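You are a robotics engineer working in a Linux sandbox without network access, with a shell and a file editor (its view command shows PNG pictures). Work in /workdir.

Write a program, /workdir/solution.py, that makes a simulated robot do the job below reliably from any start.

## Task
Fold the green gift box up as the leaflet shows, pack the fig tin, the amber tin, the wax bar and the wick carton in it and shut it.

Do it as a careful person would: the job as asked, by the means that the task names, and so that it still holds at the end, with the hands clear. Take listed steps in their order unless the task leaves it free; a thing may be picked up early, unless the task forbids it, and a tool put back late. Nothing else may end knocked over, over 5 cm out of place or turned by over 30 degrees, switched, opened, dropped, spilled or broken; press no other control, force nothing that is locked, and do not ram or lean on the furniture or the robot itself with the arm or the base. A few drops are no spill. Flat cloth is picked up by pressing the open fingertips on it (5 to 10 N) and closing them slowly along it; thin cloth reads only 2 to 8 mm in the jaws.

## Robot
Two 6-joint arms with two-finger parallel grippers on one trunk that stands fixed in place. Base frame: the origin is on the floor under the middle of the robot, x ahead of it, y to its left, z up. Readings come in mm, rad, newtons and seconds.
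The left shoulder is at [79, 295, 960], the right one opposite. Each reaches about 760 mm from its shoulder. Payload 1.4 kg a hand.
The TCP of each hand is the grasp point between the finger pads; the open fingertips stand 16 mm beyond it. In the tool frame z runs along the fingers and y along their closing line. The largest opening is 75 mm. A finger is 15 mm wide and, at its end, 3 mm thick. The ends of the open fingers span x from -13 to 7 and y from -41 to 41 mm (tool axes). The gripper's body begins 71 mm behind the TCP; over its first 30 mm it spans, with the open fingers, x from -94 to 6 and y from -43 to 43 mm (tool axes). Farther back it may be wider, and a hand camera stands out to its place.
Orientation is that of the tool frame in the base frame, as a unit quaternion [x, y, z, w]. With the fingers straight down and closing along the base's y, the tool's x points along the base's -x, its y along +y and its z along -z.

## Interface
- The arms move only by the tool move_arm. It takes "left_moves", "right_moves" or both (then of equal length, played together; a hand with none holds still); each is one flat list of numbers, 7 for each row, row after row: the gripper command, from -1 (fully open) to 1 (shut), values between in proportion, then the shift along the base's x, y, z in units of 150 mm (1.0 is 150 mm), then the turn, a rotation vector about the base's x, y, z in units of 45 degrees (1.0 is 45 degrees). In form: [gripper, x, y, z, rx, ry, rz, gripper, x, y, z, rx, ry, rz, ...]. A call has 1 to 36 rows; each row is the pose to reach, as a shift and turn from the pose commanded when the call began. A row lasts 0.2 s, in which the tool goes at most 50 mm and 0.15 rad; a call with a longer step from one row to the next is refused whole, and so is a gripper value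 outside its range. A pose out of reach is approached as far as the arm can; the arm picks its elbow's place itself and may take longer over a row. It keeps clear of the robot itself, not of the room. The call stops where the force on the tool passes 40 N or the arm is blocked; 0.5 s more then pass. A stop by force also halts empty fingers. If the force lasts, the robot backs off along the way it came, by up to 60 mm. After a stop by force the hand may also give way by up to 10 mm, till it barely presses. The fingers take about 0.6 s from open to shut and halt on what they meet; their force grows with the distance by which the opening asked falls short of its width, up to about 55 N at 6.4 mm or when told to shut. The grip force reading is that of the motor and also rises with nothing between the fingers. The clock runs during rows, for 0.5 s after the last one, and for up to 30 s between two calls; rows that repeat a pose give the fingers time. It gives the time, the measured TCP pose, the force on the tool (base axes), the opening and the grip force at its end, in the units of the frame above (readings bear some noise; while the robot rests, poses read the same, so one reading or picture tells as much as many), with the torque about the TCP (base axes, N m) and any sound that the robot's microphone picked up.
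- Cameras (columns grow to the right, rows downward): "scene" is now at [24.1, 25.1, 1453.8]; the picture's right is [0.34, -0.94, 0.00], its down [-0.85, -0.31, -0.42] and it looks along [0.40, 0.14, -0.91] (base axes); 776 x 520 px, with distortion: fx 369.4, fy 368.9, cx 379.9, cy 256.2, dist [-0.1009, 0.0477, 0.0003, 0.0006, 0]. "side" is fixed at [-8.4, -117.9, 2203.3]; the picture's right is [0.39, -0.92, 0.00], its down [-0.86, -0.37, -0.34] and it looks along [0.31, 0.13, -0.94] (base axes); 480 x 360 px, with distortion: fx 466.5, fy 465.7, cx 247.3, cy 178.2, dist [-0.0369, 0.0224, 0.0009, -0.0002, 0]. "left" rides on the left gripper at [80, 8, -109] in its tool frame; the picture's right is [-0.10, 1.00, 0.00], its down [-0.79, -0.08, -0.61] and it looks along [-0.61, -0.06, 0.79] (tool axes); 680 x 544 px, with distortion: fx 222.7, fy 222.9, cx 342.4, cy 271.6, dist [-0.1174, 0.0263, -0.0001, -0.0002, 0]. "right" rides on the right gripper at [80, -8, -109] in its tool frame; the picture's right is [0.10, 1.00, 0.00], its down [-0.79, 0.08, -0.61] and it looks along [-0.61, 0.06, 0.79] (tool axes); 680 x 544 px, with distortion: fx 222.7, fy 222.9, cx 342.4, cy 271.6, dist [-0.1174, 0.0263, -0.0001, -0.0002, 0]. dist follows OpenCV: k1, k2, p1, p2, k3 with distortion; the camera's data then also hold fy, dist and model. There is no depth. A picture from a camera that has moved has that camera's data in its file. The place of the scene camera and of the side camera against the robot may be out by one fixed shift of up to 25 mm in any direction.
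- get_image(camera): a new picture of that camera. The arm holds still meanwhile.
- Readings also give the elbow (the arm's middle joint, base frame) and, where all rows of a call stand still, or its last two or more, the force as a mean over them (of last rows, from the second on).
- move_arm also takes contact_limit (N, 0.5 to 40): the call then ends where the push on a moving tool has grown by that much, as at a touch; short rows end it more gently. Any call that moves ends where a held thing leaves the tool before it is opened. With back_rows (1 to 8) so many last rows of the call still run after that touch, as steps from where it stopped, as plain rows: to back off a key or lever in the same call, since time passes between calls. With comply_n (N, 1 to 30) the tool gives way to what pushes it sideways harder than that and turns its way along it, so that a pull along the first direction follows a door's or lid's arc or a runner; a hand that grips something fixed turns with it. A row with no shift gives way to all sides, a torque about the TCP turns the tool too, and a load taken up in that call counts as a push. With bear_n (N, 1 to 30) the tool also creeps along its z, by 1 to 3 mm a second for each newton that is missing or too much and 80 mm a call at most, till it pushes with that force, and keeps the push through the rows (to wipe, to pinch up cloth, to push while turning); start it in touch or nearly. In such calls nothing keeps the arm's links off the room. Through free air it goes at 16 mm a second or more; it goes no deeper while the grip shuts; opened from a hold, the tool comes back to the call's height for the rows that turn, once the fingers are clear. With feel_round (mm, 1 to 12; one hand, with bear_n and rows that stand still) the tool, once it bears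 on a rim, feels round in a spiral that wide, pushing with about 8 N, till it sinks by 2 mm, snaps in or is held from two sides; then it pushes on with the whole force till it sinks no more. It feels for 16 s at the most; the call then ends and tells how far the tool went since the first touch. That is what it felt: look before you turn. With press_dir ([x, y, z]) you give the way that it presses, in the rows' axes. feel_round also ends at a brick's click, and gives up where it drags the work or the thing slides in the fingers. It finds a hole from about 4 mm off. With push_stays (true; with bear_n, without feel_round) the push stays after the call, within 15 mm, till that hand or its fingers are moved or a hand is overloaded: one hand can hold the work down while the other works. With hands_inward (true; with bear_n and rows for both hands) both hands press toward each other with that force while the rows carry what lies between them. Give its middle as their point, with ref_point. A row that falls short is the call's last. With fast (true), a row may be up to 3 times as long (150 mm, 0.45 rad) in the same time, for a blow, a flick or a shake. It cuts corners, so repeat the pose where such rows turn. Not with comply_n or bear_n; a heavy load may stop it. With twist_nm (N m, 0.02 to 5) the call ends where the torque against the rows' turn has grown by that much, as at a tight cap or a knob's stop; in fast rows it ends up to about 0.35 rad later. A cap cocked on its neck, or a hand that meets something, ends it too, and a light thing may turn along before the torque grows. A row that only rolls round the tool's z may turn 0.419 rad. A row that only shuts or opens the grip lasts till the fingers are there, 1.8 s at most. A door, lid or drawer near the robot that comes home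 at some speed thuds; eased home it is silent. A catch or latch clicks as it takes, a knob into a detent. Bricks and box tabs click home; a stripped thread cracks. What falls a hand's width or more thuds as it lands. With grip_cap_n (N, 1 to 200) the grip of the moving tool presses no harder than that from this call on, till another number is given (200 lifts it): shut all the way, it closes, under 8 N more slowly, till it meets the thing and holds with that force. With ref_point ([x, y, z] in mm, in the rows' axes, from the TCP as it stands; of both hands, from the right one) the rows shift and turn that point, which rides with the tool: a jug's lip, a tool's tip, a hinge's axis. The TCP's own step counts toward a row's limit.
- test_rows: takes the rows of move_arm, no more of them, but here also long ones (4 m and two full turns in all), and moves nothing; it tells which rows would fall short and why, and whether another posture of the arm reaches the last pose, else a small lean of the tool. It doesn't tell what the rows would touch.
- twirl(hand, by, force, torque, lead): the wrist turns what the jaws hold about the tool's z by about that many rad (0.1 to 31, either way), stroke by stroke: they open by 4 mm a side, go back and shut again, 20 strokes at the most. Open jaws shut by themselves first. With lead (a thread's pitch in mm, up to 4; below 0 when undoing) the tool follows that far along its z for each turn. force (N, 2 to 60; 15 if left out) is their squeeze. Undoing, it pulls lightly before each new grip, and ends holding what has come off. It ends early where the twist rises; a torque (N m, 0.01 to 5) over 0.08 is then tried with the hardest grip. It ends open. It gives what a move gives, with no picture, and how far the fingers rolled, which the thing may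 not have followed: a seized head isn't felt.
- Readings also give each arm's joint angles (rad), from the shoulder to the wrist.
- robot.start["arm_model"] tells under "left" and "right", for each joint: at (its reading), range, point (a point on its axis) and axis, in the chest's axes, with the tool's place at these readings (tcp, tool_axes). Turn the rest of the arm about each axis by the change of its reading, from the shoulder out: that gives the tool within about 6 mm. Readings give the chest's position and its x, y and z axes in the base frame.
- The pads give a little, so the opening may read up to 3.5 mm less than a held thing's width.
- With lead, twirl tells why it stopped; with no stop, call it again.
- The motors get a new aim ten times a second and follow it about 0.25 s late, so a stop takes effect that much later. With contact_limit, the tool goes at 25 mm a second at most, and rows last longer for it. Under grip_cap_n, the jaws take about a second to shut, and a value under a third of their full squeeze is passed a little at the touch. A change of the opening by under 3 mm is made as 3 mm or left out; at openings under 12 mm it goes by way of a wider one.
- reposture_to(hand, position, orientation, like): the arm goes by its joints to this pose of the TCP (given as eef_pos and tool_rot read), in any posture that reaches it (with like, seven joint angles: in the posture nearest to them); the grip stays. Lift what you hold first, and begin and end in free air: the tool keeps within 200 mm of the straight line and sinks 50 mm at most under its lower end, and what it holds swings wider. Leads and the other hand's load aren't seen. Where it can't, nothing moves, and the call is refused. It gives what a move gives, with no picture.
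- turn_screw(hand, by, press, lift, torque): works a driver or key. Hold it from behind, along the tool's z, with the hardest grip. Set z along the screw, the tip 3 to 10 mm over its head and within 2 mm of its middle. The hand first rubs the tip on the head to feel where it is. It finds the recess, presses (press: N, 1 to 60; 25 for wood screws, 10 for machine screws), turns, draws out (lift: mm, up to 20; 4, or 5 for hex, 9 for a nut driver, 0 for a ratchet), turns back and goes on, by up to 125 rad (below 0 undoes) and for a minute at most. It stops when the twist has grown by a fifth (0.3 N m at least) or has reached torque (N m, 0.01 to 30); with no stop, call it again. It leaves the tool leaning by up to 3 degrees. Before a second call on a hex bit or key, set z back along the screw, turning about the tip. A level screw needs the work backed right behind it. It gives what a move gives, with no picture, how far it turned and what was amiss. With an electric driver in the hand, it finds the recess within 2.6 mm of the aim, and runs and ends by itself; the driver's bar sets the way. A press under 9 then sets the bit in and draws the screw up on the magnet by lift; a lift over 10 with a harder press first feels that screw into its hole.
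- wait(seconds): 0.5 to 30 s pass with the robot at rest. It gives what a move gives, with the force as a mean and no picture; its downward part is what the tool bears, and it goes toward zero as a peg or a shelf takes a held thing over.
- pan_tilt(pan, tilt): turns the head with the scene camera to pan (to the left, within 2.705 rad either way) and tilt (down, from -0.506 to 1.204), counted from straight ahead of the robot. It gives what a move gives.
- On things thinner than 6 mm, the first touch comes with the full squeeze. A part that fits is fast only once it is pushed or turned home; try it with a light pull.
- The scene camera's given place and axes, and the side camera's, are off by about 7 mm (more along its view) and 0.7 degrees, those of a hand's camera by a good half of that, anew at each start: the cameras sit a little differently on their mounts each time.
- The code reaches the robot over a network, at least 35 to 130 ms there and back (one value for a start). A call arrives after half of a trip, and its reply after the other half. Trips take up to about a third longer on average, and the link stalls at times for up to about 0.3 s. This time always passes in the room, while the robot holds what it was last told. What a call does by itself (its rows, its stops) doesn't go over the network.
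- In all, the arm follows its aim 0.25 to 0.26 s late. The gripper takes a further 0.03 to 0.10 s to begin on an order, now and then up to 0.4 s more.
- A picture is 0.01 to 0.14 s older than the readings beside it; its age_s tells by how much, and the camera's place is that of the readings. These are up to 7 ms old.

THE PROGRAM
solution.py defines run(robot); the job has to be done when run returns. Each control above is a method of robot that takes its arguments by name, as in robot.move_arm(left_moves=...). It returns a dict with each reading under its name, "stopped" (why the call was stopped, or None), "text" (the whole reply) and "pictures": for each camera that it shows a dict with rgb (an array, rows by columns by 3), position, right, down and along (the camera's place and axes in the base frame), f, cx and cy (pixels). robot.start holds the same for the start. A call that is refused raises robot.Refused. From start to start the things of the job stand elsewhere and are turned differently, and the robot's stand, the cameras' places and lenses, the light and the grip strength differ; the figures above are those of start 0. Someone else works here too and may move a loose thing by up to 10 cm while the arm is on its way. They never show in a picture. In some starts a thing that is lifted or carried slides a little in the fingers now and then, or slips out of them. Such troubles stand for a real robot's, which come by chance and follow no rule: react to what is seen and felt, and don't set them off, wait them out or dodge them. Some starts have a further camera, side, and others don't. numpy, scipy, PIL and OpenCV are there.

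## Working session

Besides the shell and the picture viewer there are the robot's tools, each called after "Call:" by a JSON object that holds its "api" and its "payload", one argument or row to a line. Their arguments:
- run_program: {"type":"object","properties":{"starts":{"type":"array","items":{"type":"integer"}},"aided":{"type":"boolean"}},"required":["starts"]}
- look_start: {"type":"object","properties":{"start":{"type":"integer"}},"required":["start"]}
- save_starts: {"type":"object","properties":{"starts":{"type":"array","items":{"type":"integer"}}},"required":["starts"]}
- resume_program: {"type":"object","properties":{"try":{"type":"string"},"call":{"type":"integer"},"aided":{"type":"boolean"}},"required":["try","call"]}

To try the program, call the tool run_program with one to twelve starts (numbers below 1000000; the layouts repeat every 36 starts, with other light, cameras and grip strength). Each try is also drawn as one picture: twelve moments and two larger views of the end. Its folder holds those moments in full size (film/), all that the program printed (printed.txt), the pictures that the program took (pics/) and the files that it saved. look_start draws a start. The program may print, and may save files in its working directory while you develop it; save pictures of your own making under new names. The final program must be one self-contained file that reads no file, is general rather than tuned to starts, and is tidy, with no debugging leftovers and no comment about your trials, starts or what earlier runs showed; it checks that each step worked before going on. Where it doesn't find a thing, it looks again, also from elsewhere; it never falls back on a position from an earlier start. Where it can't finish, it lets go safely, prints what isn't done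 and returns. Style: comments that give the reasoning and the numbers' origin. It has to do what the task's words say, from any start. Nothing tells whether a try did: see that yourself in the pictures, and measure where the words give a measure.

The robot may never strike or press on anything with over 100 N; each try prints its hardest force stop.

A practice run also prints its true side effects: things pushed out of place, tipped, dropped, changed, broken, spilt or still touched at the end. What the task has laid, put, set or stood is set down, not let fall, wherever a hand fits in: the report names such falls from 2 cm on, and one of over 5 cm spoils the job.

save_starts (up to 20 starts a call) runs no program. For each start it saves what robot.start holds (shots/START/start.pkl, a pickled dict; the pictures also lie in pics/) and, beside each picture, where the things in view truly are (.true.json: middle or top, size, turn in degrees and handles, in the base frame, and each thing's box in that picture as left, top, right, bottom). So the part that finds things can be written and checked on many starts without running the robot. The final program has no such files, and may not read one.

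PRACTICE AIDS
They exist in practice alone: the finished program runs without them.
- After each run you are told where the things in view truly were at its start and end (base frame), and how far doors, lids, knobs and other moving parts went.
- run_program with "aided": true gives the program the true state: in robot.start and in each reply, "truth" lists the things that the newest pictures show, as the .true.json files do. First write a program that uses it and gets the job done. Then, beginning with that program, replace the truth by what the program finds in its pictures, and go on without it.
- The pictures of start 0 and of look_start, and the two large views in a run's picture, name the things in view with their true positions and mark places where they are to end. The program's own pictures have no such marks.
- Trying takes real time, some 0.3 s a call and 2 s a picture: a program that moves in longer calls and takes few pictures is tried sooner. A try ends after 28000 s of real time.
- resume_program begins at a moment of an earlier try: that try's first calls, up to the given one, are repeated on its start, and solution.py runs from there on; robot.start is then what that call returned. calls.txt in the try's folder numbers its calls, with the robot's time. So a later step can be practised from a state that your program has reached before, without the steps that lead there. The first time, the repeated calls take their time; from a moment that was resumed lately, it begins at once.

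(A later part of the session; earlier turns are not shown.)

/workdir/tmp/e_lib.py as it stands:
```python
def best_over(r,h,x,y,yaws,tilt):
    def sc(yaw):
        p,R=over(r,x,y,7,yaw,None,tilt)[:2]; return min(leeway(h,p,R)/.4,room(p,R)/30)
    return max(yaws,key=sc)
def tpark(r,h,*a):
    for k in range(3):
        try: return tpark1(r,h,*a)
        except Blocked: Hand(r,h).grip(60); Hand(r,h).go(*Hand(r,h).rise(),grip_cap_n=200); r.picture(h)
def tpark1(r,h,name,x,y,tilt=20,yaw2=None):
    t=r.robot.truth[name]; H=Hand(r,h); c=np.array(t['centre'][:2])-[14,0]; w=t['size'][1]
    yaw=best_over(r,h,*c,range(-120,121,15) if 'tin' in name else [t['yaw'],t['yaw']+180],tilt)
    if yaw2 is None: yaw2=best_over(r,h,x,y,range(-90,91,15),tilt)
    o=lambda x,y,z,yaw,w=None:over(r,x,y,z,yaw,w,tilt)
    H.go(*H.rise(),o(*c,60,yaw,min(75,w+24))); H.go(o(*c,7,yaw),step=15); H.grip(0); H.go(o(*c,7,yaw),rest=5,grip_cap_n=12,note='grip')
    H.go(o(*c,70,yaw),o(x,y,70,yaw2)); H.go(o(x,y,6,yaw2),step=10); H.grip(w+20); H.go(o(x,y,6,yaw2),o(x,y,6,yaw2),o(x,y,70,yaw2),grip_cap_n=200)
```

Call:
{"api": "resume_program", "payload": {
  "try": "062_start13",
  "call": 320,
  "aided": true
}}

```text
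start 13: the program ran to its end; ended at 666 s after 32 calls; force stops 0; side effects: none; picture: runs/070_start13/film.png
truly, at the start (base frame, mm): green gift box middle [398.0, -27.0, 741.0], turned -88.0 degrees; fig tin middle [269.0, -210.0, 749.0], turned -6.0 degrees; green gift box inside top [400.0, -27.0, 742.0], turned -88.0 degrees; amber tin middle [400.0, -235.0, 749.0], turned 120.0 degrees; wax bar middle [327.0, 194.0, 749.0], turned -88.0 degrees; wick carton middle [246.0, 240.0, 749.0], turned -96.0 degrees; green gift box right side middle [403.0, -138.0, 741.0], turned to -0.0 degrees (shut 90.0, open 0.0); green gift box right front ear middle [311.0, -141.0, 741.0], turned to -0.0 degrees (shut 90.0, open 0.0); green gift box left side middle [394.0, 83.0, 741.0], turned to -0.0 degrees (shut 90.0, open 0.0); green gift box left front ear middle [302.0, 80.0, 741.0], turned to -0.0 degrees (shut 90.0, open 0.0); green gift box right back ear middle [492.0, -134.0, 741.0], turned to 0.0 degrees (shut 90.0, open 0.0); green gift box front wall middle [308.0, -31.0, 741.0], turned to -0.0 degrees (shut 90.0, open 0.0); green gift box left back ear middle [483.0, 87.0, 741.0], turned to 0.0 degrees (shut 90.0, open 0.0); green gift box wall top middle [281.0, -32.0, 741.0], turned to -0.0 degrees (shut 90.0, open 0.0); green gift box inner wall middle [254.0, -33.0, 741.0], turned to -0.0 degrees (shut 90.0, open 0.0); green gift box back wall middle [488.0, -24.0, 741.0], turned to -0.0 degrees (shut 90.0, open 0.0)
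truly, at the end (base frame, mm): green gift box middle [362.0, 212.0, 741.0], turned -178.0 degrees; fig tin middle [578.0, -306.0, 749.0], turned -156.0 degrees; green gift box inside top [362.0, 210.0, 742.0], turned -178.0 degrees; amber tin middle [639.0, -252.0, 749.0], turned 136.0 degrees; wax bar middle [344.0, 374.0, 749.0], turned 90.0 degrees; wick carton middle [284.0, 451.0, 749.0], turned -106.0 degrees; green gift box lid middle [367.0, 68.0, 818.0], turned to 14.8 degrees (shut 90.0, open 0.0); green gift box lid flap middle [368.0, 44.0, 879.0], turned to 83.4 degrees (shut 90.0, open 0.0); green gift box left lid wing middle [448.0, 83.0, 831.0], turned to 95.3 degrees (shut 90.0, open 0.0); green gift box wall top middle [360.0, 275.0, 790.0], turned to 89.2 degrees (shut 90.0, open 0.0); green gift box right lid wing middle [287.0, 78.0, 831.0], turned to 96.7 degrees (shut 90.0, open 0.0); green gift box back wall middle [365.0, 126.0, 756.0], turned to 36.2 degrees (shut 90.0, open 0.0); green gift box inner wall middle [360.0, 271.0, 766.0], turned to 89.9 degrees (shut 90.0, open 0.0); green gift box front wall middle [360.0, 278.0, 766.0], turned to 89.4 degrees (shut 90.0, open 0.0); green gift box left side middle [449.0, 215.0, 766.0], turned to 89.2 degrees (shut 90.0, open 0.0); green gift box left back ear middle [424.0, 151.0, 766.0], turned to 89.6 degrees (shut 90.0, open 0.0)
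truly, parts that move: green gift box right side turns from 90 (shut) to 0 (open) degrees: -0 at the start, -0 to 91.5 on the way, 91.5 at the end; green gift box right front ear turns from 90 (shut) to 0 (open) degrees: -0 at the start, -0 to 89.6 on the way, 89.6 at the end; green gift box left side turns from 90 (shut) to 0 (open) degrees: -0 at the start, -0 to 89.2 on the way, 89.2 at the end; green gift box left front ear turns from 90 (shut) to 0 (open) degrees: -0 at the start, -0 to -0 on the way, -0 at the end; green gift box right back ear turns from 90 (shut) to 0 (open) degrees: 0 at the start, 0 to 90.2 on the way, 89.7 at the end; green gift box front wall turns from 90 (shut) to 0 (open) degrees: -0 at the start, -0 to 90 on the way, 89.4 at the end; green gift box left back ear turns from 90 (shut) to 0 (open) degrees: 0 at the start, 0 to 90 on the way, 89.6 at the end; green gift box wall top turns from 90 (shut) to 0 (open) degrees: -0 at the start, -0 to 90.2 on the way, 89.2 at the end
```

```bash
cd /workdir; ./L 0 140
```

```text
   look 324 left  169/248 moved [2.0 1.1 0.2] box [372 24] -88.4 off [-11.3 0.3 -1.1] 0.6 
      [20.7, 8.5, 99.8, 95.3, 96.8, 89.5, 90.5] None
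SAVED held at call 334
335  r [-14 4 94] is [-16 10 102] F [4 -3 2] w60.2 g1  bw=88 l=6 BOX[385 73 741 -90 0]
337  r [-15 4 84] is [-15 2 82] F [5 -4 -0] w54.1 g1  bw=50 f=94 l=1 BOX[380 180 741 -92 0]
338  r [-17 4 75] is [-17 4 78] F [4 -3 0] w49.8 g0  f=106 BOX[380 184 741 -91 0]
339  r [-19 4 66] is [-21 7 77] F [5 -3 4] w50.2 g2  bw=46 f=109 l=11 BOX[379 187 741 -90 0]
340  r [-20 4 59] is [-18 8 72] F [7 -4 4] w50.2 g3  bw=37 l=30 BOX[379 187 747 -90 5]
SAVED tucked at call 341
342  r [-26 4 69] is [-22 -0 60] F [-4 3 -1] w63.6 g0  bw=36 f=94 l=10 BOX[373 206 746 -89 4]
343  r [-27 4 66] is [-22 -1 57] F [0 -1 2] w63.6 g0  f=95
      [35.7, 10.0, 95.2, 95.3, 96.7, 89.4, 89.9] None
344  r [-27 4 62] is [-20 -1 53] F [1 -1 2] w63.6 g0  f=99 BOX[373 206 749 -89 7]
      [35.7, 10.0, 99.3, 95.3, 96.7, 89.4, 89.9] None
345  r [-27 4 60] is [-19 -1 50] F [1 -1 2] w63.6 g0  f=101
      [35.7, 10.0, 101.4, 95.3, 96.7, 89.4, 89.9] None
346  r [-27 4 58] is [-19 -1 48] F [0 -1 2] w63.6 g0  
      [35.7, 10.0, 102.5, 95.3, 96.7, 89.4, 89.9] None
348  r [-27 4 58] is [-7 -13 26] F [-0 -0 2] w63.8 g1  l=20 BOX[370 202 770 -91 26]
      [35.1, 20.2, 100.8, 95.3, 96.7, 89.4, 89.9] None
349  r [-27 4 58] is [-3 -22 13] F [2 0 12] w64.4 g5  f=97 l=26 BOX[365 194 780 -91 37]
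      [36.7, 25.6, 97.3, 95.3, 96.7, 89.4, 89.9] None
350  r [-29 4 47] is [-12 -21 32] F [8 -3 22] w64.6 g6  f=96 l=43
      [36.7, 42.9, 95.6, 95.3, 96.7, 89.4, 89.9] None
352  r [-25 4 76] is [-23 2 72] F [-2 2 -2] w63.6 g0  f=83 l=15 BOX[362 212 741 -88 0]
      [36.2, 14.8, 83.4, 95.3, 96.7, 89.4, 89.9] None
```

```bash
cd /workdir; cat mk.sh; wc -l new/*.py tmp/e*.py; cat new/a_geo.py
```

```text
cd /workdir/new; cat a_geo.py b_vis.py c_rig.py d_*.py dev.py ../tmp/e_lib.py ../tmp/e.py > /workdir/solution.py
  235 new/a_geo.py
  201 new/b_vis.py
  238 new/c_rig.py
  161 new/d_steps.py
   73 new/dev.py
   64 tmp/e.py
   33 tmp/e_front.py
   15 tmp/e_lib.py
   54 tmp/e_lid.py
   34 tmp/e_lock.py
   36 tmp/e_park.py
 1144 total
import re
from itertools import product

import cv2
import numpy as np
from scipy.spatial.transform import Rotation

# Lengths are in mm, forces in N, the folds' and the tool's angles in degrees, joints in rad.
HANDS = ("left", "right")
OTHER = {"left": "right", "right": "left"}
SIDE = {"left": 1, "right": -1}
X, Y, Z = np.eye(3)
TABLE = 740.0                    # height of the table top
DOWN = np.diag([-1.0, 1, -1])    # tool axes with the fingers straight down, closing along y
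TIP = (1.5, 0, 16)               # middle of the fingers' ends in the tool frame


class Unfinished(Exception):
    """A step that cannot be got done."""


def turned(vector):
    """Matrix of a rotation vector (rad)."""
    return cv2.Rodrigues(np.array(vector, float))[0]


def turn_of(matrix):
    """Rotation vector (rad) of a matrix."""
    return Rotation.from_matrix(matrix).as_rotvec()


def rx(degrees):
    return turned(np.radians(degrees) * X)


def ry(degrees):
    return turned(np.radians(degrees) * Y)


def rz(degrees):
    return turned(np.radians(degrees) * Z)


def heading(degrees):
    return rz(degrees)[:, 0]


def wrap(degrees, period=360):
    return (degrees + period / 2) % period - period / 2


def lean(azimuth, tilt, yaw=0):
    """Attitude of a hand that is turned by yaw and whose fingers point tilt off plumb toward azimuth."""
    return turned(np.radians(tilt) * heading(azimuth - 90)) @ rz(yaw)


def ruler(degrees):
    """Cosine and sine of an angle."""
    return heading(degrees)[:2]


# ---------------------------------------------------------------- arms

# Link lengths and joint ranges are those of robot.start["arm_model"]; the left arm mirrors the right.
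SHOULDER = np.array([60, -300, 960.0])
WRIST_TO_TCP = np.array([44, 0, 166.3])
UPPER_ARM, FOREARM = 264.0, np.array([245, 0, 60.0])
TOOL_AT_ZERO = np.array([[0, 0, 1], [0, 1, 0], [-1, 0, 0.0]])
MIRROR = np.diag([1.0, -1, 1])
JOINT_LOW = np.array([-2.583, -1.536, 0.035, -1.536, 0.035, -2.059])
JOINT_HIGH = np.array([3.019, 2.059, 3.054, 1.536, 3.107, 2.059])


def chain(hand, q):
    """TCP, tool axes, a point on each joint's axis and these axes."""
    A = turned(q[0] * Z)
    pitch = q[1] + q[2] - np.pi / 2
    shoulder = SHOULDER + 20 * A[:, 0]
    elbow = shoulder + A @ turned(q[1] * Y)[:, 2] * UPPER_ARM
    wrist = elbow + A @ turned(pitch * Y) @ FOREARM
    B = A @ turned((pitch + q[3]) * Y)
    knuckle = wrist + 74 * B[:, 0]
    R = B @ turned((np.pi / 2 - q[4]) * Z) @ turned(q[5] * X) @ TOOL_AT_ZERO
    p = knuckle + R @ WRIST_TO_TCP
    points = np.array([SHOULDER, shoulder, elbow, wrist, knuckle, knuckle])
    axes = np.array([Z, A[:, 1], A[:, 1], A[:, 1], -B[:, 2], R[:, 2]])
    if hand == "left":
        return MIRROR @ p, MIRROR @ R @ MIRROR, points @ MIRROR, -axes @ MIRROR
    return p, R, points, axes


def forward(hand, q):
    return chain(hand, q)[:2]


def inverse(hand, p, R):
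    """Joint angles for a pose of the TCP, or None where the arm is too short."""
    if hand == "left":
        p, R = MIRROR @ p, MIRROR @ R @ MIRROR
    w = p - R @ WRIST_TO_TCP - SHOULDER
    q1 = np.arctan2(w[1], w[0])
    A = turned(q1 * Z)
    z = A.T @ R[:, 2]
    q5 = np.pi / 2 - np.arcsin(np.clip(z[1], -1, 1))
    pitch = np.arctan2(-z[2], z[0])
    pitch += 2 * np.pi * (pitch < -np.pi / 2)
    M = (A @ turned(pitch * Y) @ turned((np.pi / 2 - q5) * Z)).T @ R @ TOOL_AT_ZERO.T
    out, up = np.hypot(w[0], w[1]) - 20 - 74 * np.cos(pitch), w[2] + 74 * np.sin(pitch)
    span, fore = np.hypot(out, up), np.linalg.norm(FOREARM)
    c = (UPPER_ARM ** 2 + fore ** 2 - span ** 2) / (2 * UPPER_ARM * fore)
    if abs(c) > 1:
        return None
    q2 = np.arctan2(out, up) - np.arccos((UPPER_ARM ** 2 + span ** 2 - fore ** 2) / (2 * UPPER_ARM * span))
    q3 = np.pi - np.arccos(c) + np.arctan2(FOREARM[2], FOREARM[0])
    return np.array([q1, q2, q3, pitch - (q2 + q3 - np.pi / 2), q5, np.arctan2(M[2, 1], M[1, 1])])


# Corners of the gripper's racks and body, of its camera and of the wrist, in the tool frame.
HULL = np.array([(x, y, z) for xs, half, zs in (((-80, 6), 50, (-55, -71)), ((-94, 6), 43, (-71, -101)),
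                                                ((65, 95), 22, (-95, -125)), ((-74, -14), 30, (-166, -200)))
                 for x in xs for y in (-half, half) for z in zs], float)


def room(p, R):
    """How far (mm) the hand stays off the table and off what the robot keeps clear of by itself: the
    plate that the arms stand on (below z = 865, behind x = 165) and 75 mm round the shoulders."""
    x, y, z = (p + HULL @ R.T).T
    shoulders = np.maximum(np.hypot(x - SHOULDER[0], np.abs(y) + SHOULDER[1]) - 75, z - 1060)
    return min(np.maximum(x - 165, z - 865).min(), shoulders.min(), z.min() - TABLE)


def leeway(hand, p, R):
    """How far (rad) the nearest joint is from its end at a pose; below zero it is out of reach."""
    q = inverse(hand, p, R)
    return -9.0 if q is None else min((q - JOINT_LOW).min(), (JOINT_HIGH - q).min())


# ---------------------------------------------------------------- the blank

# The box's frame: origin on the table under the middle of the floor, u toward the lid, v to the
# left, z up. The outlines are measured on the flat blank.
CARD = 1.5
HALF_U, HALF_V, WALL = 65.5, 86.2, 48.6


def panel(parent, pivot, axis, outline, flip=1):
    outline = np.array(outline, float)[::flip] * [1, flip]
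    return parent, np.array([pivot[0], flip * pivot[1], 0.0]), np.array([flip * axis[0], axis[1], 0.0]), outline


def strip(u0, u1, half0, half1):
    return [(u0, -half0), (u1, -half1), (u1, half1), (u0, half0)]


# name: the panel that it hangs on, a point of the crease, the axis that folds it inward, outline
PANELS = {
    "floor": panel(None, (0, 0), (0, 0), strip(-HALF_U, HALF_U, HALF_V, HALF_V)),
    "front wall": panel("floor", (-HALF_U, 0), (0, 1), strip(-114.1, -HALF_U, HALF_V, HALF_V)),
    "wall top": panel("front wall", (-114.1, 0), (0, 1), strip(-120, -114.1, 84, 84)),
    "inner wall": panel("wall top", (-120, 0), (0, 1), [
        (-165.8, -81.2), (-120, -84), (-120, 84), (-165.8, 81.2), (-165.8, 65), (-168, 63), (-168, 31),
        (-165.8, 29), (-165.8, -29), (-168, -31), (-168, -63), (-165.8, -65)]),
    "back wall": panel("floor", (HALF_U, 0), (0, -1), strip(HALF_U, 114, 84.5, 84.5)),
    "lid": panel("back wall", (114, 0), (0, -1), strip(114, 237.2, 82.1, 82.1)),
    "flap": panel("lid", (237.2, 0), (0, -1), strip(237.2, 277.3, 77, 65.5)),
}
for _hand, _flip in SIDE.items():
    PANELS[_hand + " side"] = panel("floor", (0, HALF_V), (1, 0), [
        (-62.7, HALF_V), (62.7, HALF_V), (62.7, 135.1), (-62.7, 135.1)], _flip)
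    PANELS[_hand + " front ear"] = panel(_hand + " side", (-62.7, 0), (0, 1), [
        (-121, 90), (-62.7, 90), (-62.7, 133.5), (-103.5, 133.5), (-121, 124.2)], _flip)
    PANELS[_hand + " back ear"] = panel(_hand + " side", (62.7, 0), (0, -1), [
        (62.7, 90), (117, 90), (117, 124.2), (99.5, 133.4), (62.7, 133.4)], _flip)
    PANELS[_hand + " wing"] = panel("lid", (0, 82.1), (1, 0), [
        (120.5, 82.1), (231.4, 82.1), (215.3, 122.7), (167, 122.7), (150, 115.5), (137, 106.3), (125.5, 93)], _flip)
FOLDS = list(PANELS)[1:]


def frames(folds):
    """For each panel, the turn and shift that take its flat outline to its place in the box's frame."""
    out = {"floor": (np.eye(3), CARD / 2 * Z)}
    for name in FOLDS:
        parent, pivot, axis, _ = PANELS[name]
        (R0, t0), R = out[parent], turned(np.radians(folds.get(name, 0)) * axis)
        out[name] = R0 @ R, R0 @ (pivot - R @ pivot) + t0
    return out


def hangs_on(name, fold):
    return name is not None and (name == fold or hangs_on(PANELS[name][0], fold))


def within(outline, points):
    a, b = outline, np.roll(outline, -1, 0)
    x, y = points[:, :1], points[:, 1:2]
    with np.errstate(all="ignore"):
        crossed = ((a[:, 1] > y) != (b[:, 1] > y)) & (x < (b - a)[:, 0] * (y - a[:, 1]) / (b - a)[:, 1] + a[:, 0])
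    return crossed.sum(1) % 2 == 1


def sample_rims(step=4.0):
    """Points along all outlines: their panel, place, direction, and whether the card is cut there."""
    rows = []
    for name, (*_, outline) in PANELS.items():
        for a, b in zip(outline, np.roll(outline, -1, 0)):
            length = np.linalg.norm(b - a)
            n = int((length - 3) / step)
            rows += [(name, (*a + (b - a) * (1.5 + (i + 0.5) * (length - 3) / n) / length, 0), (*(b - a) / length, 0))
                     for i in range(n)]
    names, points, along = (np.array(column) for column in zip(*rows))
    beyond = points + 0.2 * np.cross(along, Z)
    creased = np.zeros(len(names), bool)
    for name, (parent, *_, outline) in PANELS.items():
        joined = [n for n in PANELS if n == parent or PANELS[n][0] == name]
        creased |= np.isin(names, joined) & within(outline, beyond)
    return names, points, along, ~creased


RIM_PANEL, RIM_POINT, RIM_ALONG, RIM_CUT = sample_rims()


def sight_lines(placed, eye, points, own=None):
    """Whether the rays from the eye through the points meet card: before the point, and anywhere."""
    rays = points - eye
    before, anywhere = np.zeros((2, len(points)), bool)
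    for name, (R, t) in placed.items():
        e, d = (eye - t) @ R, rays @ R
        with np.errstate(all="ignore"):
            s = -e[2] / d[:, 2]
        met = within(PANELS[name][3], e + d * s[:, None]) & (s > 0) & (own != name)
        anywhere |= met
        before |= met & ((1 - s) * np.linalg.norm(rays, axis=1) > 2)
    return before, anywhere
```

```bash
cd /workdir; cat new/c_rig.py new/d_steps.py new/dev.py
```

```text
# ---------------------------------------------------------------- the robot

# Measured on the arms: how far each joint trails its command (rad), and its stiffness (N m/rad).
FRICTION = np.array([0.005, 0.012, 0.008, 0.007, 0.006, 0.007])
STIFFNESS = np.array([80, 80, 80, 20, 20, 10.0])

# One Kalman filter holds all that the readings do not tell: each arm's fixed joint errors, a
# smaller part of them that only holds near the posture of the last look, the scene camera's error
# (mm, rad) and the box's pose (mm, rad).
FIXED = {"left": slice(0, 6), "right": slice(6, 12)}
LOCAL = {"left": slice(12, 18), "right": slice(18, 24)}
SCENE, BOX = slice(24, 30), slice(30, 36)
FIXED_SD = np.radians([1, 1, 1, 2.5, 2.5, 2.5])
LOCAL_SD = np.radians([0.15, 0.15, 0.2, 0.3, 0.3, 0.3])
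SCENE_SD = np.repeat([15, np.radians(1)], 3)
VIEW_SD = np.repeat([0.4, np.radians(0.15)], 3)


def between(a, b, f):
    """The pose that lies the fraction f of the way from a to b, with whatever numbers follow it."""
    return (a[0] + f * (b[0] - a[0]), turned(f * turn_of(b[1] @ a[1].T)) @ a[1],
            *(u + f * (v - u) for u, v in zip(a[2:], b[2:])))


class Blocked(Exception):
    """A move that ended early, by force or for lack of reach."""


class Rig:
    """Moves the hands to true poses, given in the box's frame, and keeps track of the box."""

    def __init__(self, robot):
        self.robot = robot
        self.x = np.zeros(36)
        self.P = np.diag(np.r_[FIXED_SD, FIXED_SD, LOCAL_SD, LOCAL_SD, SCENE_SD, np.zeros(6)] ** 2)
        self.folds = dict.fromkeys(FOLDS, 0.0)
        self.read(robot.start)
        self.looked_at = dict(self.q)
        self.sent, self.aim, self.slack, self.mount = {}, {}, {}, {}
        for hand in HANDS:
            self.settle(hand, 75)

    def read(self, reply):
        self.reply = reply
        self.q = {hand: np.delete(np.array(reply[hand + "_joint angles"]), 2) for hand in HANDS}

    def reading(self, hand):
        return np.array(self.reply[hand + "_eef_pos"]), Rotation.from_quat(self.reply[hand + "_tool_rot"]).as_matrix()

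    def opening(self, hand):
        return self.reply[hand + "_grip_width"]

    def force(self, hand):
        return np.array(self.reply.get(hand + "_mean force", self.reply[hand + "_ft_force"])) @ self.box()[0]

    def settle(self, hand, width):
        """Takes the hand's measured pose as the commanded one, as the robot does after a stop."""
        self.sent[hand] = self.reading(hand)
        self.aim[hand] = (*self.pose(hand), width, np.zeros(6))
        self.slack[hand] = np.zeros(6)

    # ---- what is known

    def nearness(self, hand, q):
        return np.exp(-np.sum((q - self.looked_at[hand]) ** 2) / 1.5)

    def error(self, hand, q, x):
        return x[FIXED[hand]] + self.nearness(hand, q) * x[LOCAL[hand]]

    def pose(self, hand, x=None):
        """The true pose of a TCP in the base frame."""
        return forward(hand, self.q[hand] + self.error(hand, self.q[hand], self.x if x is None else x))

    def box(self, x=None):
        b = (self.x if x is None else x)[BOX]
        return turned([b[3], b[4], 0]) @ turned(b[5] * Z), b[:3] + TABLE * Z

    def where(self, hand, point=TIP):
        """A point of the tool in the box's frame."""
        (p, R), (B, origin) = self.pose(hand), self.box()
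        return (p + R @ point - origin) @ B

    def attitude(self, hand):
        return self.box()[0].T @ self.aim[hand][1] @ DOWN

    def unsure(self, shift, turn):
        """Allows for the box having slid by about so many mm and degrees."""
        self.P[BOX, BOX] += np.diag([shift, shift, 0, 0, 0, np.radians(turn)]) ** 2

    def camera(self, name, view, x=None):
        """The true axes and place of a camera in the base frame."""
        x = self.x if x is None else x
        if name == "scene":
            return turned(x[SCENE][3:]) @ view.given[0], view.given[1] + x[SCENE][:3]
        (p, R), (Rm, tm) = self.pose(name, x), self.mount[name]
        return R @ Rm, p + R @ tm

    def picture(self, name):
        view = View(self.robot.get_image(camera=name)["pictures"][name])
        view.given = view.R, view.t
        return view

    def look(self, name, loose=None, view=None):
        """Measures the box in a picture. Returns each rim point's panel and whether it was found."""
        view = view or self.picture(name)
        errors = {hand: self.error(hand, self.q[hand], self.x) for hand in HANDS}
        if name in HANDS:
            keep, part = self.nearness(name, self.q[name]), LOCAL[name]
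            self.x[part] *= keep
            self.P[part] *= keep
            self.P[:, part] *= keep
            self.P[part, part] += np.diag((1 - keep ** 2) * LOCAL_SD ** 2)
            self.looked_at[name] = self.q[name]

        def relative(x):
            (R, t), (B, origin) = self.camera(name, view, x), self.box(x)
            return B.T @ R, (t - origin) @ B

        def change(x):
            R, t = relative(x)
            return np.r_[t - t0, turn_of(R @ R0.T)]

        view.R, view.t = R0, t0 = relative(self.x)
        H = np.stack([change(self.x + 1e-4 * e) / 1e-4 for e in np.eye(len(self.x))], 1)
        doubt = H @ self.P @ H.T + np.diag(VIEW_SD ** 2)
        fit = fit_blank(view, doubt, self.folds, loose or {})
        self.last = view, fit
        if fit is None or fit[5].sum() < 25:
            return None
        correction, left_over, folds, sd = fit[:4]
        gain = self.P @ H.T @ np.linalg.inv(doubt)
        x0 = self.x
        for _ in range(3):
            self.x = self.x + gain @ (correction - change(self.x) + H @ (self.x - x0)) - (self.x - x0)
        self.P = self.P - gain @ (doubt - left_over) @ gain.T
        self.P = (self.P + self.P.T) / 2
        self.folds = folds
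        for hand, (p, R, *rest) in self.aim.items():
            q = inverse(hand, p, R) + self.error(hand, self.q[hand], self.x) - errors[hand]
            self.aim[hand] = (*forward(hand, q), *rest)
        return fit

    # ---- moving

    def at(self, place, attitude, width=None, point=TIP, push=(0, 0, 0)):
        """A waypoint: a point of the tool at a place in the box's frame, pushing there with a force."""
        B, origin = self.box()
        R, force = B @ attitude @ DOWN, B @ push
        return origin + B @ place - R @ point, R, width, np.r_[force, np.cross(R @ point, force) / 1000]

    def sample(self, ways, step, turn):
        """Cuts the hands' ways into rows that keep in time with each other."""
        rows, last = {hand: [] for hand in ways}, {hand: self.aim[hand] for hand in ways}
        for k in range(max(map(len, ways.values()))):
            legs, n = {}, 1
            for hand, way in ways.items():
                a, (p, R, width, wrench) = last[hand], way[min(k, len(way) - 1)]
                last[hand] = b = p, R, a[2] if width is None else width, wrench
                r, qa, qb = turn_of(R @ a[1].T), inverse(hand, *a[:2]), inverse(hand, p, R)
                # A wide roll goes the way round that the wrist can take, which may be the longer one.
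                roll = 0 if qa is None or qb is None else abs(qb[5] - qa[5])
                legs[hand] = a, b, (qa, qb) if roll > 1.5 else None
                n = max(n, np.linalg.norm(p - a[0]) / step,
                        max(np.linalg.norm(r), roll * (roll > 1.5)) / turn + np.linalg.norm((wrench - a[3])[:3]) / 8)
            for hand, (a, b, q) in legs.items():
                for f in np.linspace(0, 1, int(np.ceil(n - 1e-6)) + 1)[1:]:
                    p, R, *rest = between(a, b, f)
                    rows[hand].append((p, forward(hand, q[0] + f * (q[1] - q[0]))[1] if q else R, *rest))
        return rows

    def commands(self, hand, rows):
        """The poses to command so that the soft arm gets to the rows' poses and pushes as asked."""
        def joints(p, R, _, wrench):
            q = inverse(hand, p, R)
            if q is None:
                raise Blocked(f"the {hand} arm is too short")
            _, _, points, axes = chain(hand, q)
            return q + (np.cross(axes, (p - points) / 1000) @ wrench[:3] + axes @ wrench[3:]) / STIFFNESS

        before, out = joints(*self.aim[hand]), []
        for row in rows:
            q = joints(*row)
            self.slack[hand] = np.clip(self.slack[hand] + 3 * (q - before), -FRICTION, FRICTION)
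            before = q
            out.append((*forward(hand, q - self.error(hand, q, self.x) + self.slack[hand]), 1 - row[2] / 37.5))
        return out

    def move(self, ways, step=35, turn=0.12, rest=1, carrying=False, **options):
        """Leads each hand through its waypoints, by at most step mm and turn rad a row."""
        aims = {hand: r + r[-1:] * rest for hand, r in self.sample(ways, step, turn).items()}
        commands = {hand: self.commands(hand, r) for hand, r in aims.items()}
        done, count = 0, len(next(iter(aims.values())))
        while done < count:
            rows, last = [], {hand: (*self.sent[hand], commands[hand][done][2]) for hand in aims}
            for k in range(done, count):
                now = {hand: c[k] for hand, c in commands.items()}
                # The robot takes 50 mm and 0.15 rad a row at the most, and 36 rows a call.
                n = 1 + int(max(max(np.linalg.norm(now[hand][0] - last[hand][0]) / 49,
                                    np.linalg.norm(turn_of(now[hand][1] @ last[hand][1].T)) / 0.147) for hand in aims))
                if len(rows) + n > 36:
                    break
                rows += [(k, {hand: between(last[hand], now[hand], (i + 1) / n) for hand in aims}) for i in range(n)]
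                last = now
            self.read(self.robot.move_arm(**options, **{hand + "_moves": [
                float(v) for p, R, grip in (row[hand] for _, row in rows)
                for v in (np.clip(grip, -1, 1), *(p - self.sent[hand][0]) / 150, *turn_of(R @ self.sent[hand][1].T) / (np.pi / 4))]
                for hand in aims}))
            options.pop("grip_cap_n", None)
            stop = self.reply["stopped"] or next((f"the {hand} arm falls short" for hand in aims
                                                  if f"{hand} hand out of reach" in self.reply["text"]), "")
            row = re.search(r"in row (\d+)", stop)
            k = rows[min(int(row[1]), len(rows)) - 1 if row else -1][0]
            for hand in aims:
                self.aim[hand], self.sent[hand] = aims[hand][k], last[hand][:2]
            if not stop:
                done = k + 1
            elif carrying or "left the tool" not in stop:
                for hand in HANDS:
                    self.settle(hand, self.aim[hand][2])
                raise Blocked(stop)
            else:
                # Card that gives way between the fingers is also reported as a thing that has left them.
                # Any stop takes the push off both hands, so the other one gets its command anew.
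                for hand in HANDS:
                    aims.setdefault(hand, [self.aim[hand]] * count)
                    commands.setdefault(hand, [(*self.sent[hand], 1 - self.aim[hand][2] / 37.5)] * count)
                    self.sent[hand] = self.reading(hand)
                done = max(k, done + 1) if done < count - 1 else done

    def jump(self, hand, waypoint):
        """Goes through free air by the joints; this also makes the commanded pose exactly known."""
        q = inverse(hand, *waypoint[:2])
        p, R = forward(hand, q - self.error(hand, q, self.x))
        self.read(self.robot.reposture_to(hand=hand, position=p.tolist(), orientation=Rotation.from_matrix(R).as_quat().tolist()))
        self.settle(hand, self.aim[hand][2])
        self.sent[hand], self.aim[hand] = (p, R), (*waypoint[:2], *self.aim[hand][2:])


class Hand:
    """One hand of the rig, with a frame of its own on the box: x ahead of the robot, y outward to the
    hand's side, z up. So one description of a way serves both hands and all flaps."""

    def __init__(self, rig, name, turn=0, origin=(0, 0)):
        self.rig, self.name, self.flip = rig, name, np.diag([1.0, SIDE[name], 1])
        self.M = rz(turn) @ self.flip
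        self.origin = self.M @ (*origin, 0)

    def at(self, place, attitude, width=None, point=TIP, push=(0, 0, 0)):
        M = self.M
        return self.rig.at(self.origin + M @ place, M @ attitude @ self.flip, width, self.flip @ point, M @ push)

    def go(self, *way, **options):
        self.rig.move({self.name: way}, **options)

    def where(self, point=TIP):
        return (self.rig.where(self.name, self.flip @ point) - self.origin) @ self.M

    def attitude(self):
        return self.M.T @ self.rig.attitude(self.name) @ self.flip

    def look(self, loose=None):
        return self.rig.look(self.name, loose)

    def grip(self, width):
        """The next move starts with this order to the fingers."""
        p, R, _, wrench = self.rig.aim[self.name]
        self.rig.aim[self.name] = p, R, width, wrench

    def rise(self, height=75):
        (x, y, z), R = self.where(), self.attitude()
        return [self.at((x, y, z), R), self.at((x, y, max(z, height)), R)]

    def park(self):
        self.go(*self.rise(), (np.array([360, SIDE[self.name] * 230, TABLE + 130]), rx(-20 * SIDE[self.name]) @ DOWN, None, np.zeros(6)))


def down(force):
    return 0, 0, -force


def corner(nod, y=0):
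    """The part of a fingertip that meets the table when the hand leans forward by nod."""
    return 1.5 + 4.5 * np.clip(nod / 10, -1, 1), y, 16


def hold(hand, x, y, tilt=20, nod=0, force=14):
    R, tip = rx(-tilt) @ ry(-nod), corner(nod)
    hand.go(*hand.rise(), hand.at((x, y, 75), R, 0, tip), hand.at((x, y, 14), R, 0, tip))
    hand.go(hand.at((x, y, 0), R, 0, tip), hand.at((x, y, 0), R, 0, tip, down(force)), step=8)


def pry(hand, edge, nod=0, force=24, cap=12, tilt=26):
    def at(y, z, roll, width, finger, push=0):
        return hand.at((0, y, z), rx(roll) @ ry(-nod), width, corner(nod, finger), down(push))

    hand.go(*hand.rise(), at(edge + 6, 75, -2, 75, 37.5))
    hand.go(at(edge + 6, 10, -2, 75, 37.5), step=15)
    hand.look()
    y = edge - 34.6
    hand.go(at(y + 1, 0, -2, 75, 0), at(y + 1, 0, -2, 75, 0, 7),
            *(at(y, 0, -2, w, 0, f) for w, f in ((70, 7), (65, 7), (65, 7), (65, force))), step=8, rest=0)
    hand.grip(0)
    y -= 32.5
    hand.go(*(at(y, 0, roll, 0, -31.5, force) for roll in (3, tilt)), rest=3, grip_cap_n=cap)
    hand.grip(75)
    hand.go(at(y, 0, tilt, 75, -31.5), at(y, 50, 10, 75, -31.5), grip_cap_n=200)


def sweep(hand, name, length, peak, nod=0):
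    rig, R = hand.rig, rx(-38) @ ry(-nod)
    tip = corner(nod)

    def arc(angle, radius, point, normal=0, radial=0):
        return hand.at(rx(angle) @ (0, radius, 0), R, 0, point, rx(angle) @ (0, -radial, normal))

    hand.go(*hand.rise(), hand.at((0, length + 15, 75), R, 0, tip), hand.at((0, length + 15, 25), R, 0, tip))
    hand.go(hand.at((0, length + 11, 7), R, 0, tip), step=15)
    hand.look({name: 8})
    start = rig.folds[name]
    y = length - 2 - 24 * np.sin(np.radians(start))
    hand.go(hand.at((0, length + 7, 1), R, 0, tip), hand.at((0, y, 1), R, 0, tip), hand.at((0, y, 1), R, 0, tip, (0, -3, 0)), step=5)
    hand.go(*(arc(a, length, (tip[0], -4.5, 6), 4, 2.5) for a in np.arange(start + 3, 56, 8)), step=8)
    radius = length - 10
    hand.go(*(arc(a, radius, (tip[0], -3, 16), 4) for a in np.linspace(65, peak, 8)), step=10, rest=10)
    hand.go(*(arc(a, radius, tip) for a in np.linspace(peak - 10, 45, 6)), step=15)


def sweep_ear(hand, end, peak=165):
    """end is -1 for the front ear and 1 for the back ear."""
    def arc(angle, off=4, force=0):
        tilt = np.interp(angle, (0, 90, 150), (25, 15, 5))
        R = lean(-70, tilt, -120) if end < 0 else lean(-90, tilt)
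        c, s = ruler(angle)
        normal = np.array([end * s, c, 0])
        return np.array([end * (62.7 + 42 * c), 87 - 42 * s, 22]) + off * normal, R, 0, TIP, -force * normal

    (u, v, z), R = arc(0, 24)[:2]
    hand.go(*hand.rise(), hand.at((u, v, 80), R, 0), hand.at((u, v, z), R), step=20)
    hand.go(*(hand.at(*arc(a, 4, 2.5)) for a in np.linspace(10, peak, 15)), step=10, rest=5)
    hand.go(*(hand.at(*arc(a, 8)) for a in range(peak, 49, -20)), step=15)


def margin(hand, p, R):
    return min(leeway(hand, p, R) / 0.15, room(p, R) / 10)


def haul(rig, x, y, yaw):
    """Slides the box to a place in the base frame, held by a standing side; a wide turn takes several holds."""
    for _ in range(6):
        start = rig.x[BOX][[0, 1, 5]]
        way = np.array([x - start[0], y - start[1], np.radians(wrap(yaw - np.degrees(start[2])))])
        if np.hypot(*way[:2]) < 12 and abs(way[2]) < np.radians(4):
            return

        def grasp(side, roll, nod, f, depth, width=None, lift=0):
            angle, (cx, cy, turn) = rig.folds[side + " side"], start + f * way
            tip = rx(angle) @ (0, WALL - depth, 0) + (0, HALF_V, lift)
            B, M = turned(turn * Z), np.diag([1, SIDE[side], 1])
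            R = B @ M @ rx(angle - 90) @ M @ rz(roll) @ ry(-nod) @ DOWN
            return np.array([cx, cy, rig.box()[1][2]]) + B @ M @ tip - R @ TIP, R, width, np.zeros(6)

        steps, best = np.linspace(0, 1, 13), None
        for hand, side, roll, nod in product(HANDS, HANDS, (0, 180), (0, 15, 30)):
            if rig.folds[side + " side"] > 60:
                margins = np.minimum.accumulate([min(margin(hand, *grasp(side, roll, nod, f, d)[:2]) for d in (28, -30)) for f in steps])
                n = (margins > 1).sum()
                if n > 1 and (best is None or (n, min(margins[n - 1], 3) - nod / 30) > best[0]):
                    best = (n, min(margins[n - 1], 3) - nod / 30), hand, (side, roll, nod), steps[:n]
        if best is None:
            break
        _, name, how, steps = best
        hand = Hand(rig, name)
        Hand(rig, OTHER[name]).park()
        hand.go(*hand.rise(), grasp(*how, 0, -30, 40))
        hand.look()
        start, way = rig.x[BOX][[0, 1, 5]], way + start - rig.x[BOX][[0, 1, 5]]
        hand.go(grasp(*how, 0, 28), step=15)
        hand.grip(0)
        hand.go(grasp(*how, 0, 28), rest=3)
        hand.go(*(grasp(*how, f, 28, lift=3) for f in steps), grasp(*how, steps[-1], 28), step=20, turn=0.08)
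        hand.grip(40)
        hand.go(grasp(*how, steps[-1], 28), grasp(*how, steps[-1], 28), grasp(*how, steps[-1], -30), step=15)
        rig.x[BOX][[0, 1, 5]] = start + steps[-1] * way
        rig.unsure(5, 3)
        hand.look()
        hand.park()
    raise Unfinished("the box could not be moved to where the hands can work on it")


def on(name, u, v, off=0, **folds):
    """The place of a point of the flat blank, off mm outside its panel, and the panel's inward normal."""
    R, t = frames({k.replace("_", " "): a for k, a in folds.items()})[name]
    return R @ (u, v, -off) + t, R[:, 2]


def over(rig, x, y, z, yaw, width=None, tilt=20):
    """A waypoint in the base frame for taking a thing: yaw is the way in which the hand leans."""
    R = lean(yaw, tilt, yaw) @ DOWN
    return np.array([x, y, rig.box()[1][2] + z]) - R @ TIP, R, width, np.zeros(6)
import pickle, glob
LOG=open('log.txt','w')
def log(*a): print(*a,file=LOG,flush=True)
np.set_printoptions(linewidth=200,formatter={'float':lambda x:'%.0f'%x})
def f1(v,n=1): return '['+' '.join('%.*f'%(n,x) for x in v)+']'
def short(n): return ''.join(w[0] for w in n.split())
LONG={short(n):n for n in FOLDS}; LONG.update(lf='flap',llw='left wing',rlw='right wing')
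def draw(view,folds,sc=1):
    im=cv2.resize(np.clip(view.rgb*min(2.2,150/np.percentile(view.rgb,75)),0,255).astype(np.uint8),None,fx=sc,fy=sc,interpolation=cv2.INTER_CUBIC)
    for n,(Rn,tn) in frames(folds).items():
        poly=PANELS[n][3]; pts=np.vstack([np.linspace(a,b,8) for a,b in zip(poly,np.roll(poly,-1,0))])
        uv=np.clip((view.project(np.c_[pts,0*pts[:,0]]@Rn.T+tn)+.5)*sc-.5,-5000,5000)
        cv2.polylines(im,[(uv*16).astype(np.int32)],True,(255,0,255),1,cv2.LINE_AA,4)
    return im
class Tap:
    def __init__(s,robot): s.r=robot; s.start=robot.start; s.Refused=robot.Refused; s.truth={}; s.n=0; s.take(robot.start)
    def take(s,r):
        t=r.get('truth') or []
        for t in t.get('things',[]) if isinstance(t,dict) else t: s.truth[t['name']]=t
    def __getattr__(s,k):
        def f(**kw):
            r=getattr(s.r,k)(**kw); s.n+=1; s.take(r)
            for l in r.get('text','').split('\n'):
                if re.search('click|sound|heard|thud|crack',l): log('    SOUND',s.n,l[:150],[k for k in r if 'sound' in k or 'hear' in k])
            if r.get('stopped'): log('    STOP',s.n,r['stopped'][11:70])
            return r
        return f
class DevRig(Rig):
    quiet=False; cheat=False
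    def load(s,run,name):
        d=pickle.load(open(sorted(glob.glob(f'/workdir/runs/{run}*/state_{name}.pkl'))[0],'rb')); tr=s.robot.truth
        s.robot.n=d.pop('_n'); s.robot.truth=d.pop('_truth'); s.robot.truth.update(tr); s.__dict__.update(d)
    def save(s,name):
        d={k:v for k,v in s.__dict__.items() if k not in ('robot','reply','last','q')}; d['_n']=s.robot.n; d['_truth']=s.robot.truth
        pickle.dump(d,open(f'state_{name}.pkl','wb')); log('SAVED',name,'at call',s.robot.n)
    def tfolds(s):
        return {n[15:].replace('lid ','') :t['now'] for n,t in s.robot.truth.items() if n.startswith('green') and 'now' in t}
    def angles(s):
        now={short(n):a for n,a in s.tfolds().items()}; old=s.__dict__.setdefault('told',{}); b=s.robot.truth.get('green gift box')
        out=['%s=%.0f'%(n,a) for n,a in sorted(now.items()) if abs(a-old.get(n,0))>1.4]; old.update({n:a for n,a in now.items() if abs(a-old.get(n,0))>1.4})
        if b:
            c=np.r_[b['centre'],wrap(b['yaw']+90),b['tilt']]
            if np.abs(c-old.get('box',0)).max()>1.1: out.append('BOX'+str(c)); old['box']=c
        return ' '.join(out)
    def tbox(s):
        b=s.robot.truth.get('green gift box')
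        if not b: return ''
        B,o=s.box(); return 'box %s %.1f off %s %.1f%s'%(o[:2],np.degrees(s.x[35]),f1(o+.75*Z-b['centre']),wrap(np.degrees(s.x[35])-b['yaw']-90),' tilt %s'%b['tilt'] if b['tilt'] else '')
    def look(s,name,loose=None,view=None):
        if s.cheat: s.folds.update(s.tfolds())
        p0=s.where(name) if name in HANDS else 0
        fit=Rig.look(s,name,loose,view); v,f=s.last
        pickle.dump((name,v.R,v.t,s.folds,s.tfolds(),s.q,s.x,s.robot.truth.get('green gift box')),open('look_%03d.pkl'%s.robot.n,'wb'))
        tf=s.tfolds()
        log('   look',s.robot.n,name,'FAILED' if fit is None else '','%d/%d'%(f[5].sum(),len(f[5])) if f else '','moved '+f1(s.where(name)-p0) if name in HANDS else '',s.tbox(),
            ' '.join('%s=%.0f~%.0f(%.0f)'%(short(n),f[2][n],f[3][n],tf.get(n,np.nan)) for n in loose or ()) if f else '')
        return fit
    def move(s,ways,note='',pt=TIP,**kw):
        B,o=s.box(); rows=s.sample(ways,kw.get('step',30),kw.get('turn',.11))
        for h in rows:
            m=min(leeway(h,*r[:2]) for r in rows[h])
            if m<0.04: log('LIMIT',h,round(m,2))
        try: Rig.move(s,ways,**kw)
        finally:
            r=s.reply
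            extra=[l[:170].replace('hand out of reach, approached as far as the arm can','SHORT') for l in r['text'].split('\n') if not l.startswith(('t:','left_','right_','chest','head','left joints','right joints'))]
            for h in rows:
                p,R=rows[h][-1][:2]
                if not s.quiet or extra or note: log(s.robot.n,note,h[0],(p+R@pt-o)@B,'is',s.where(h,pt),'F',s.force(h),'w%.1f g%.0f'%(s.opening(h),r[h+'_grip_force']),extra or '',s.angles())
def start(robot,state=None):
    r=DevRig(Tap(robot))
    if state: r.load(*state)
    return r
```

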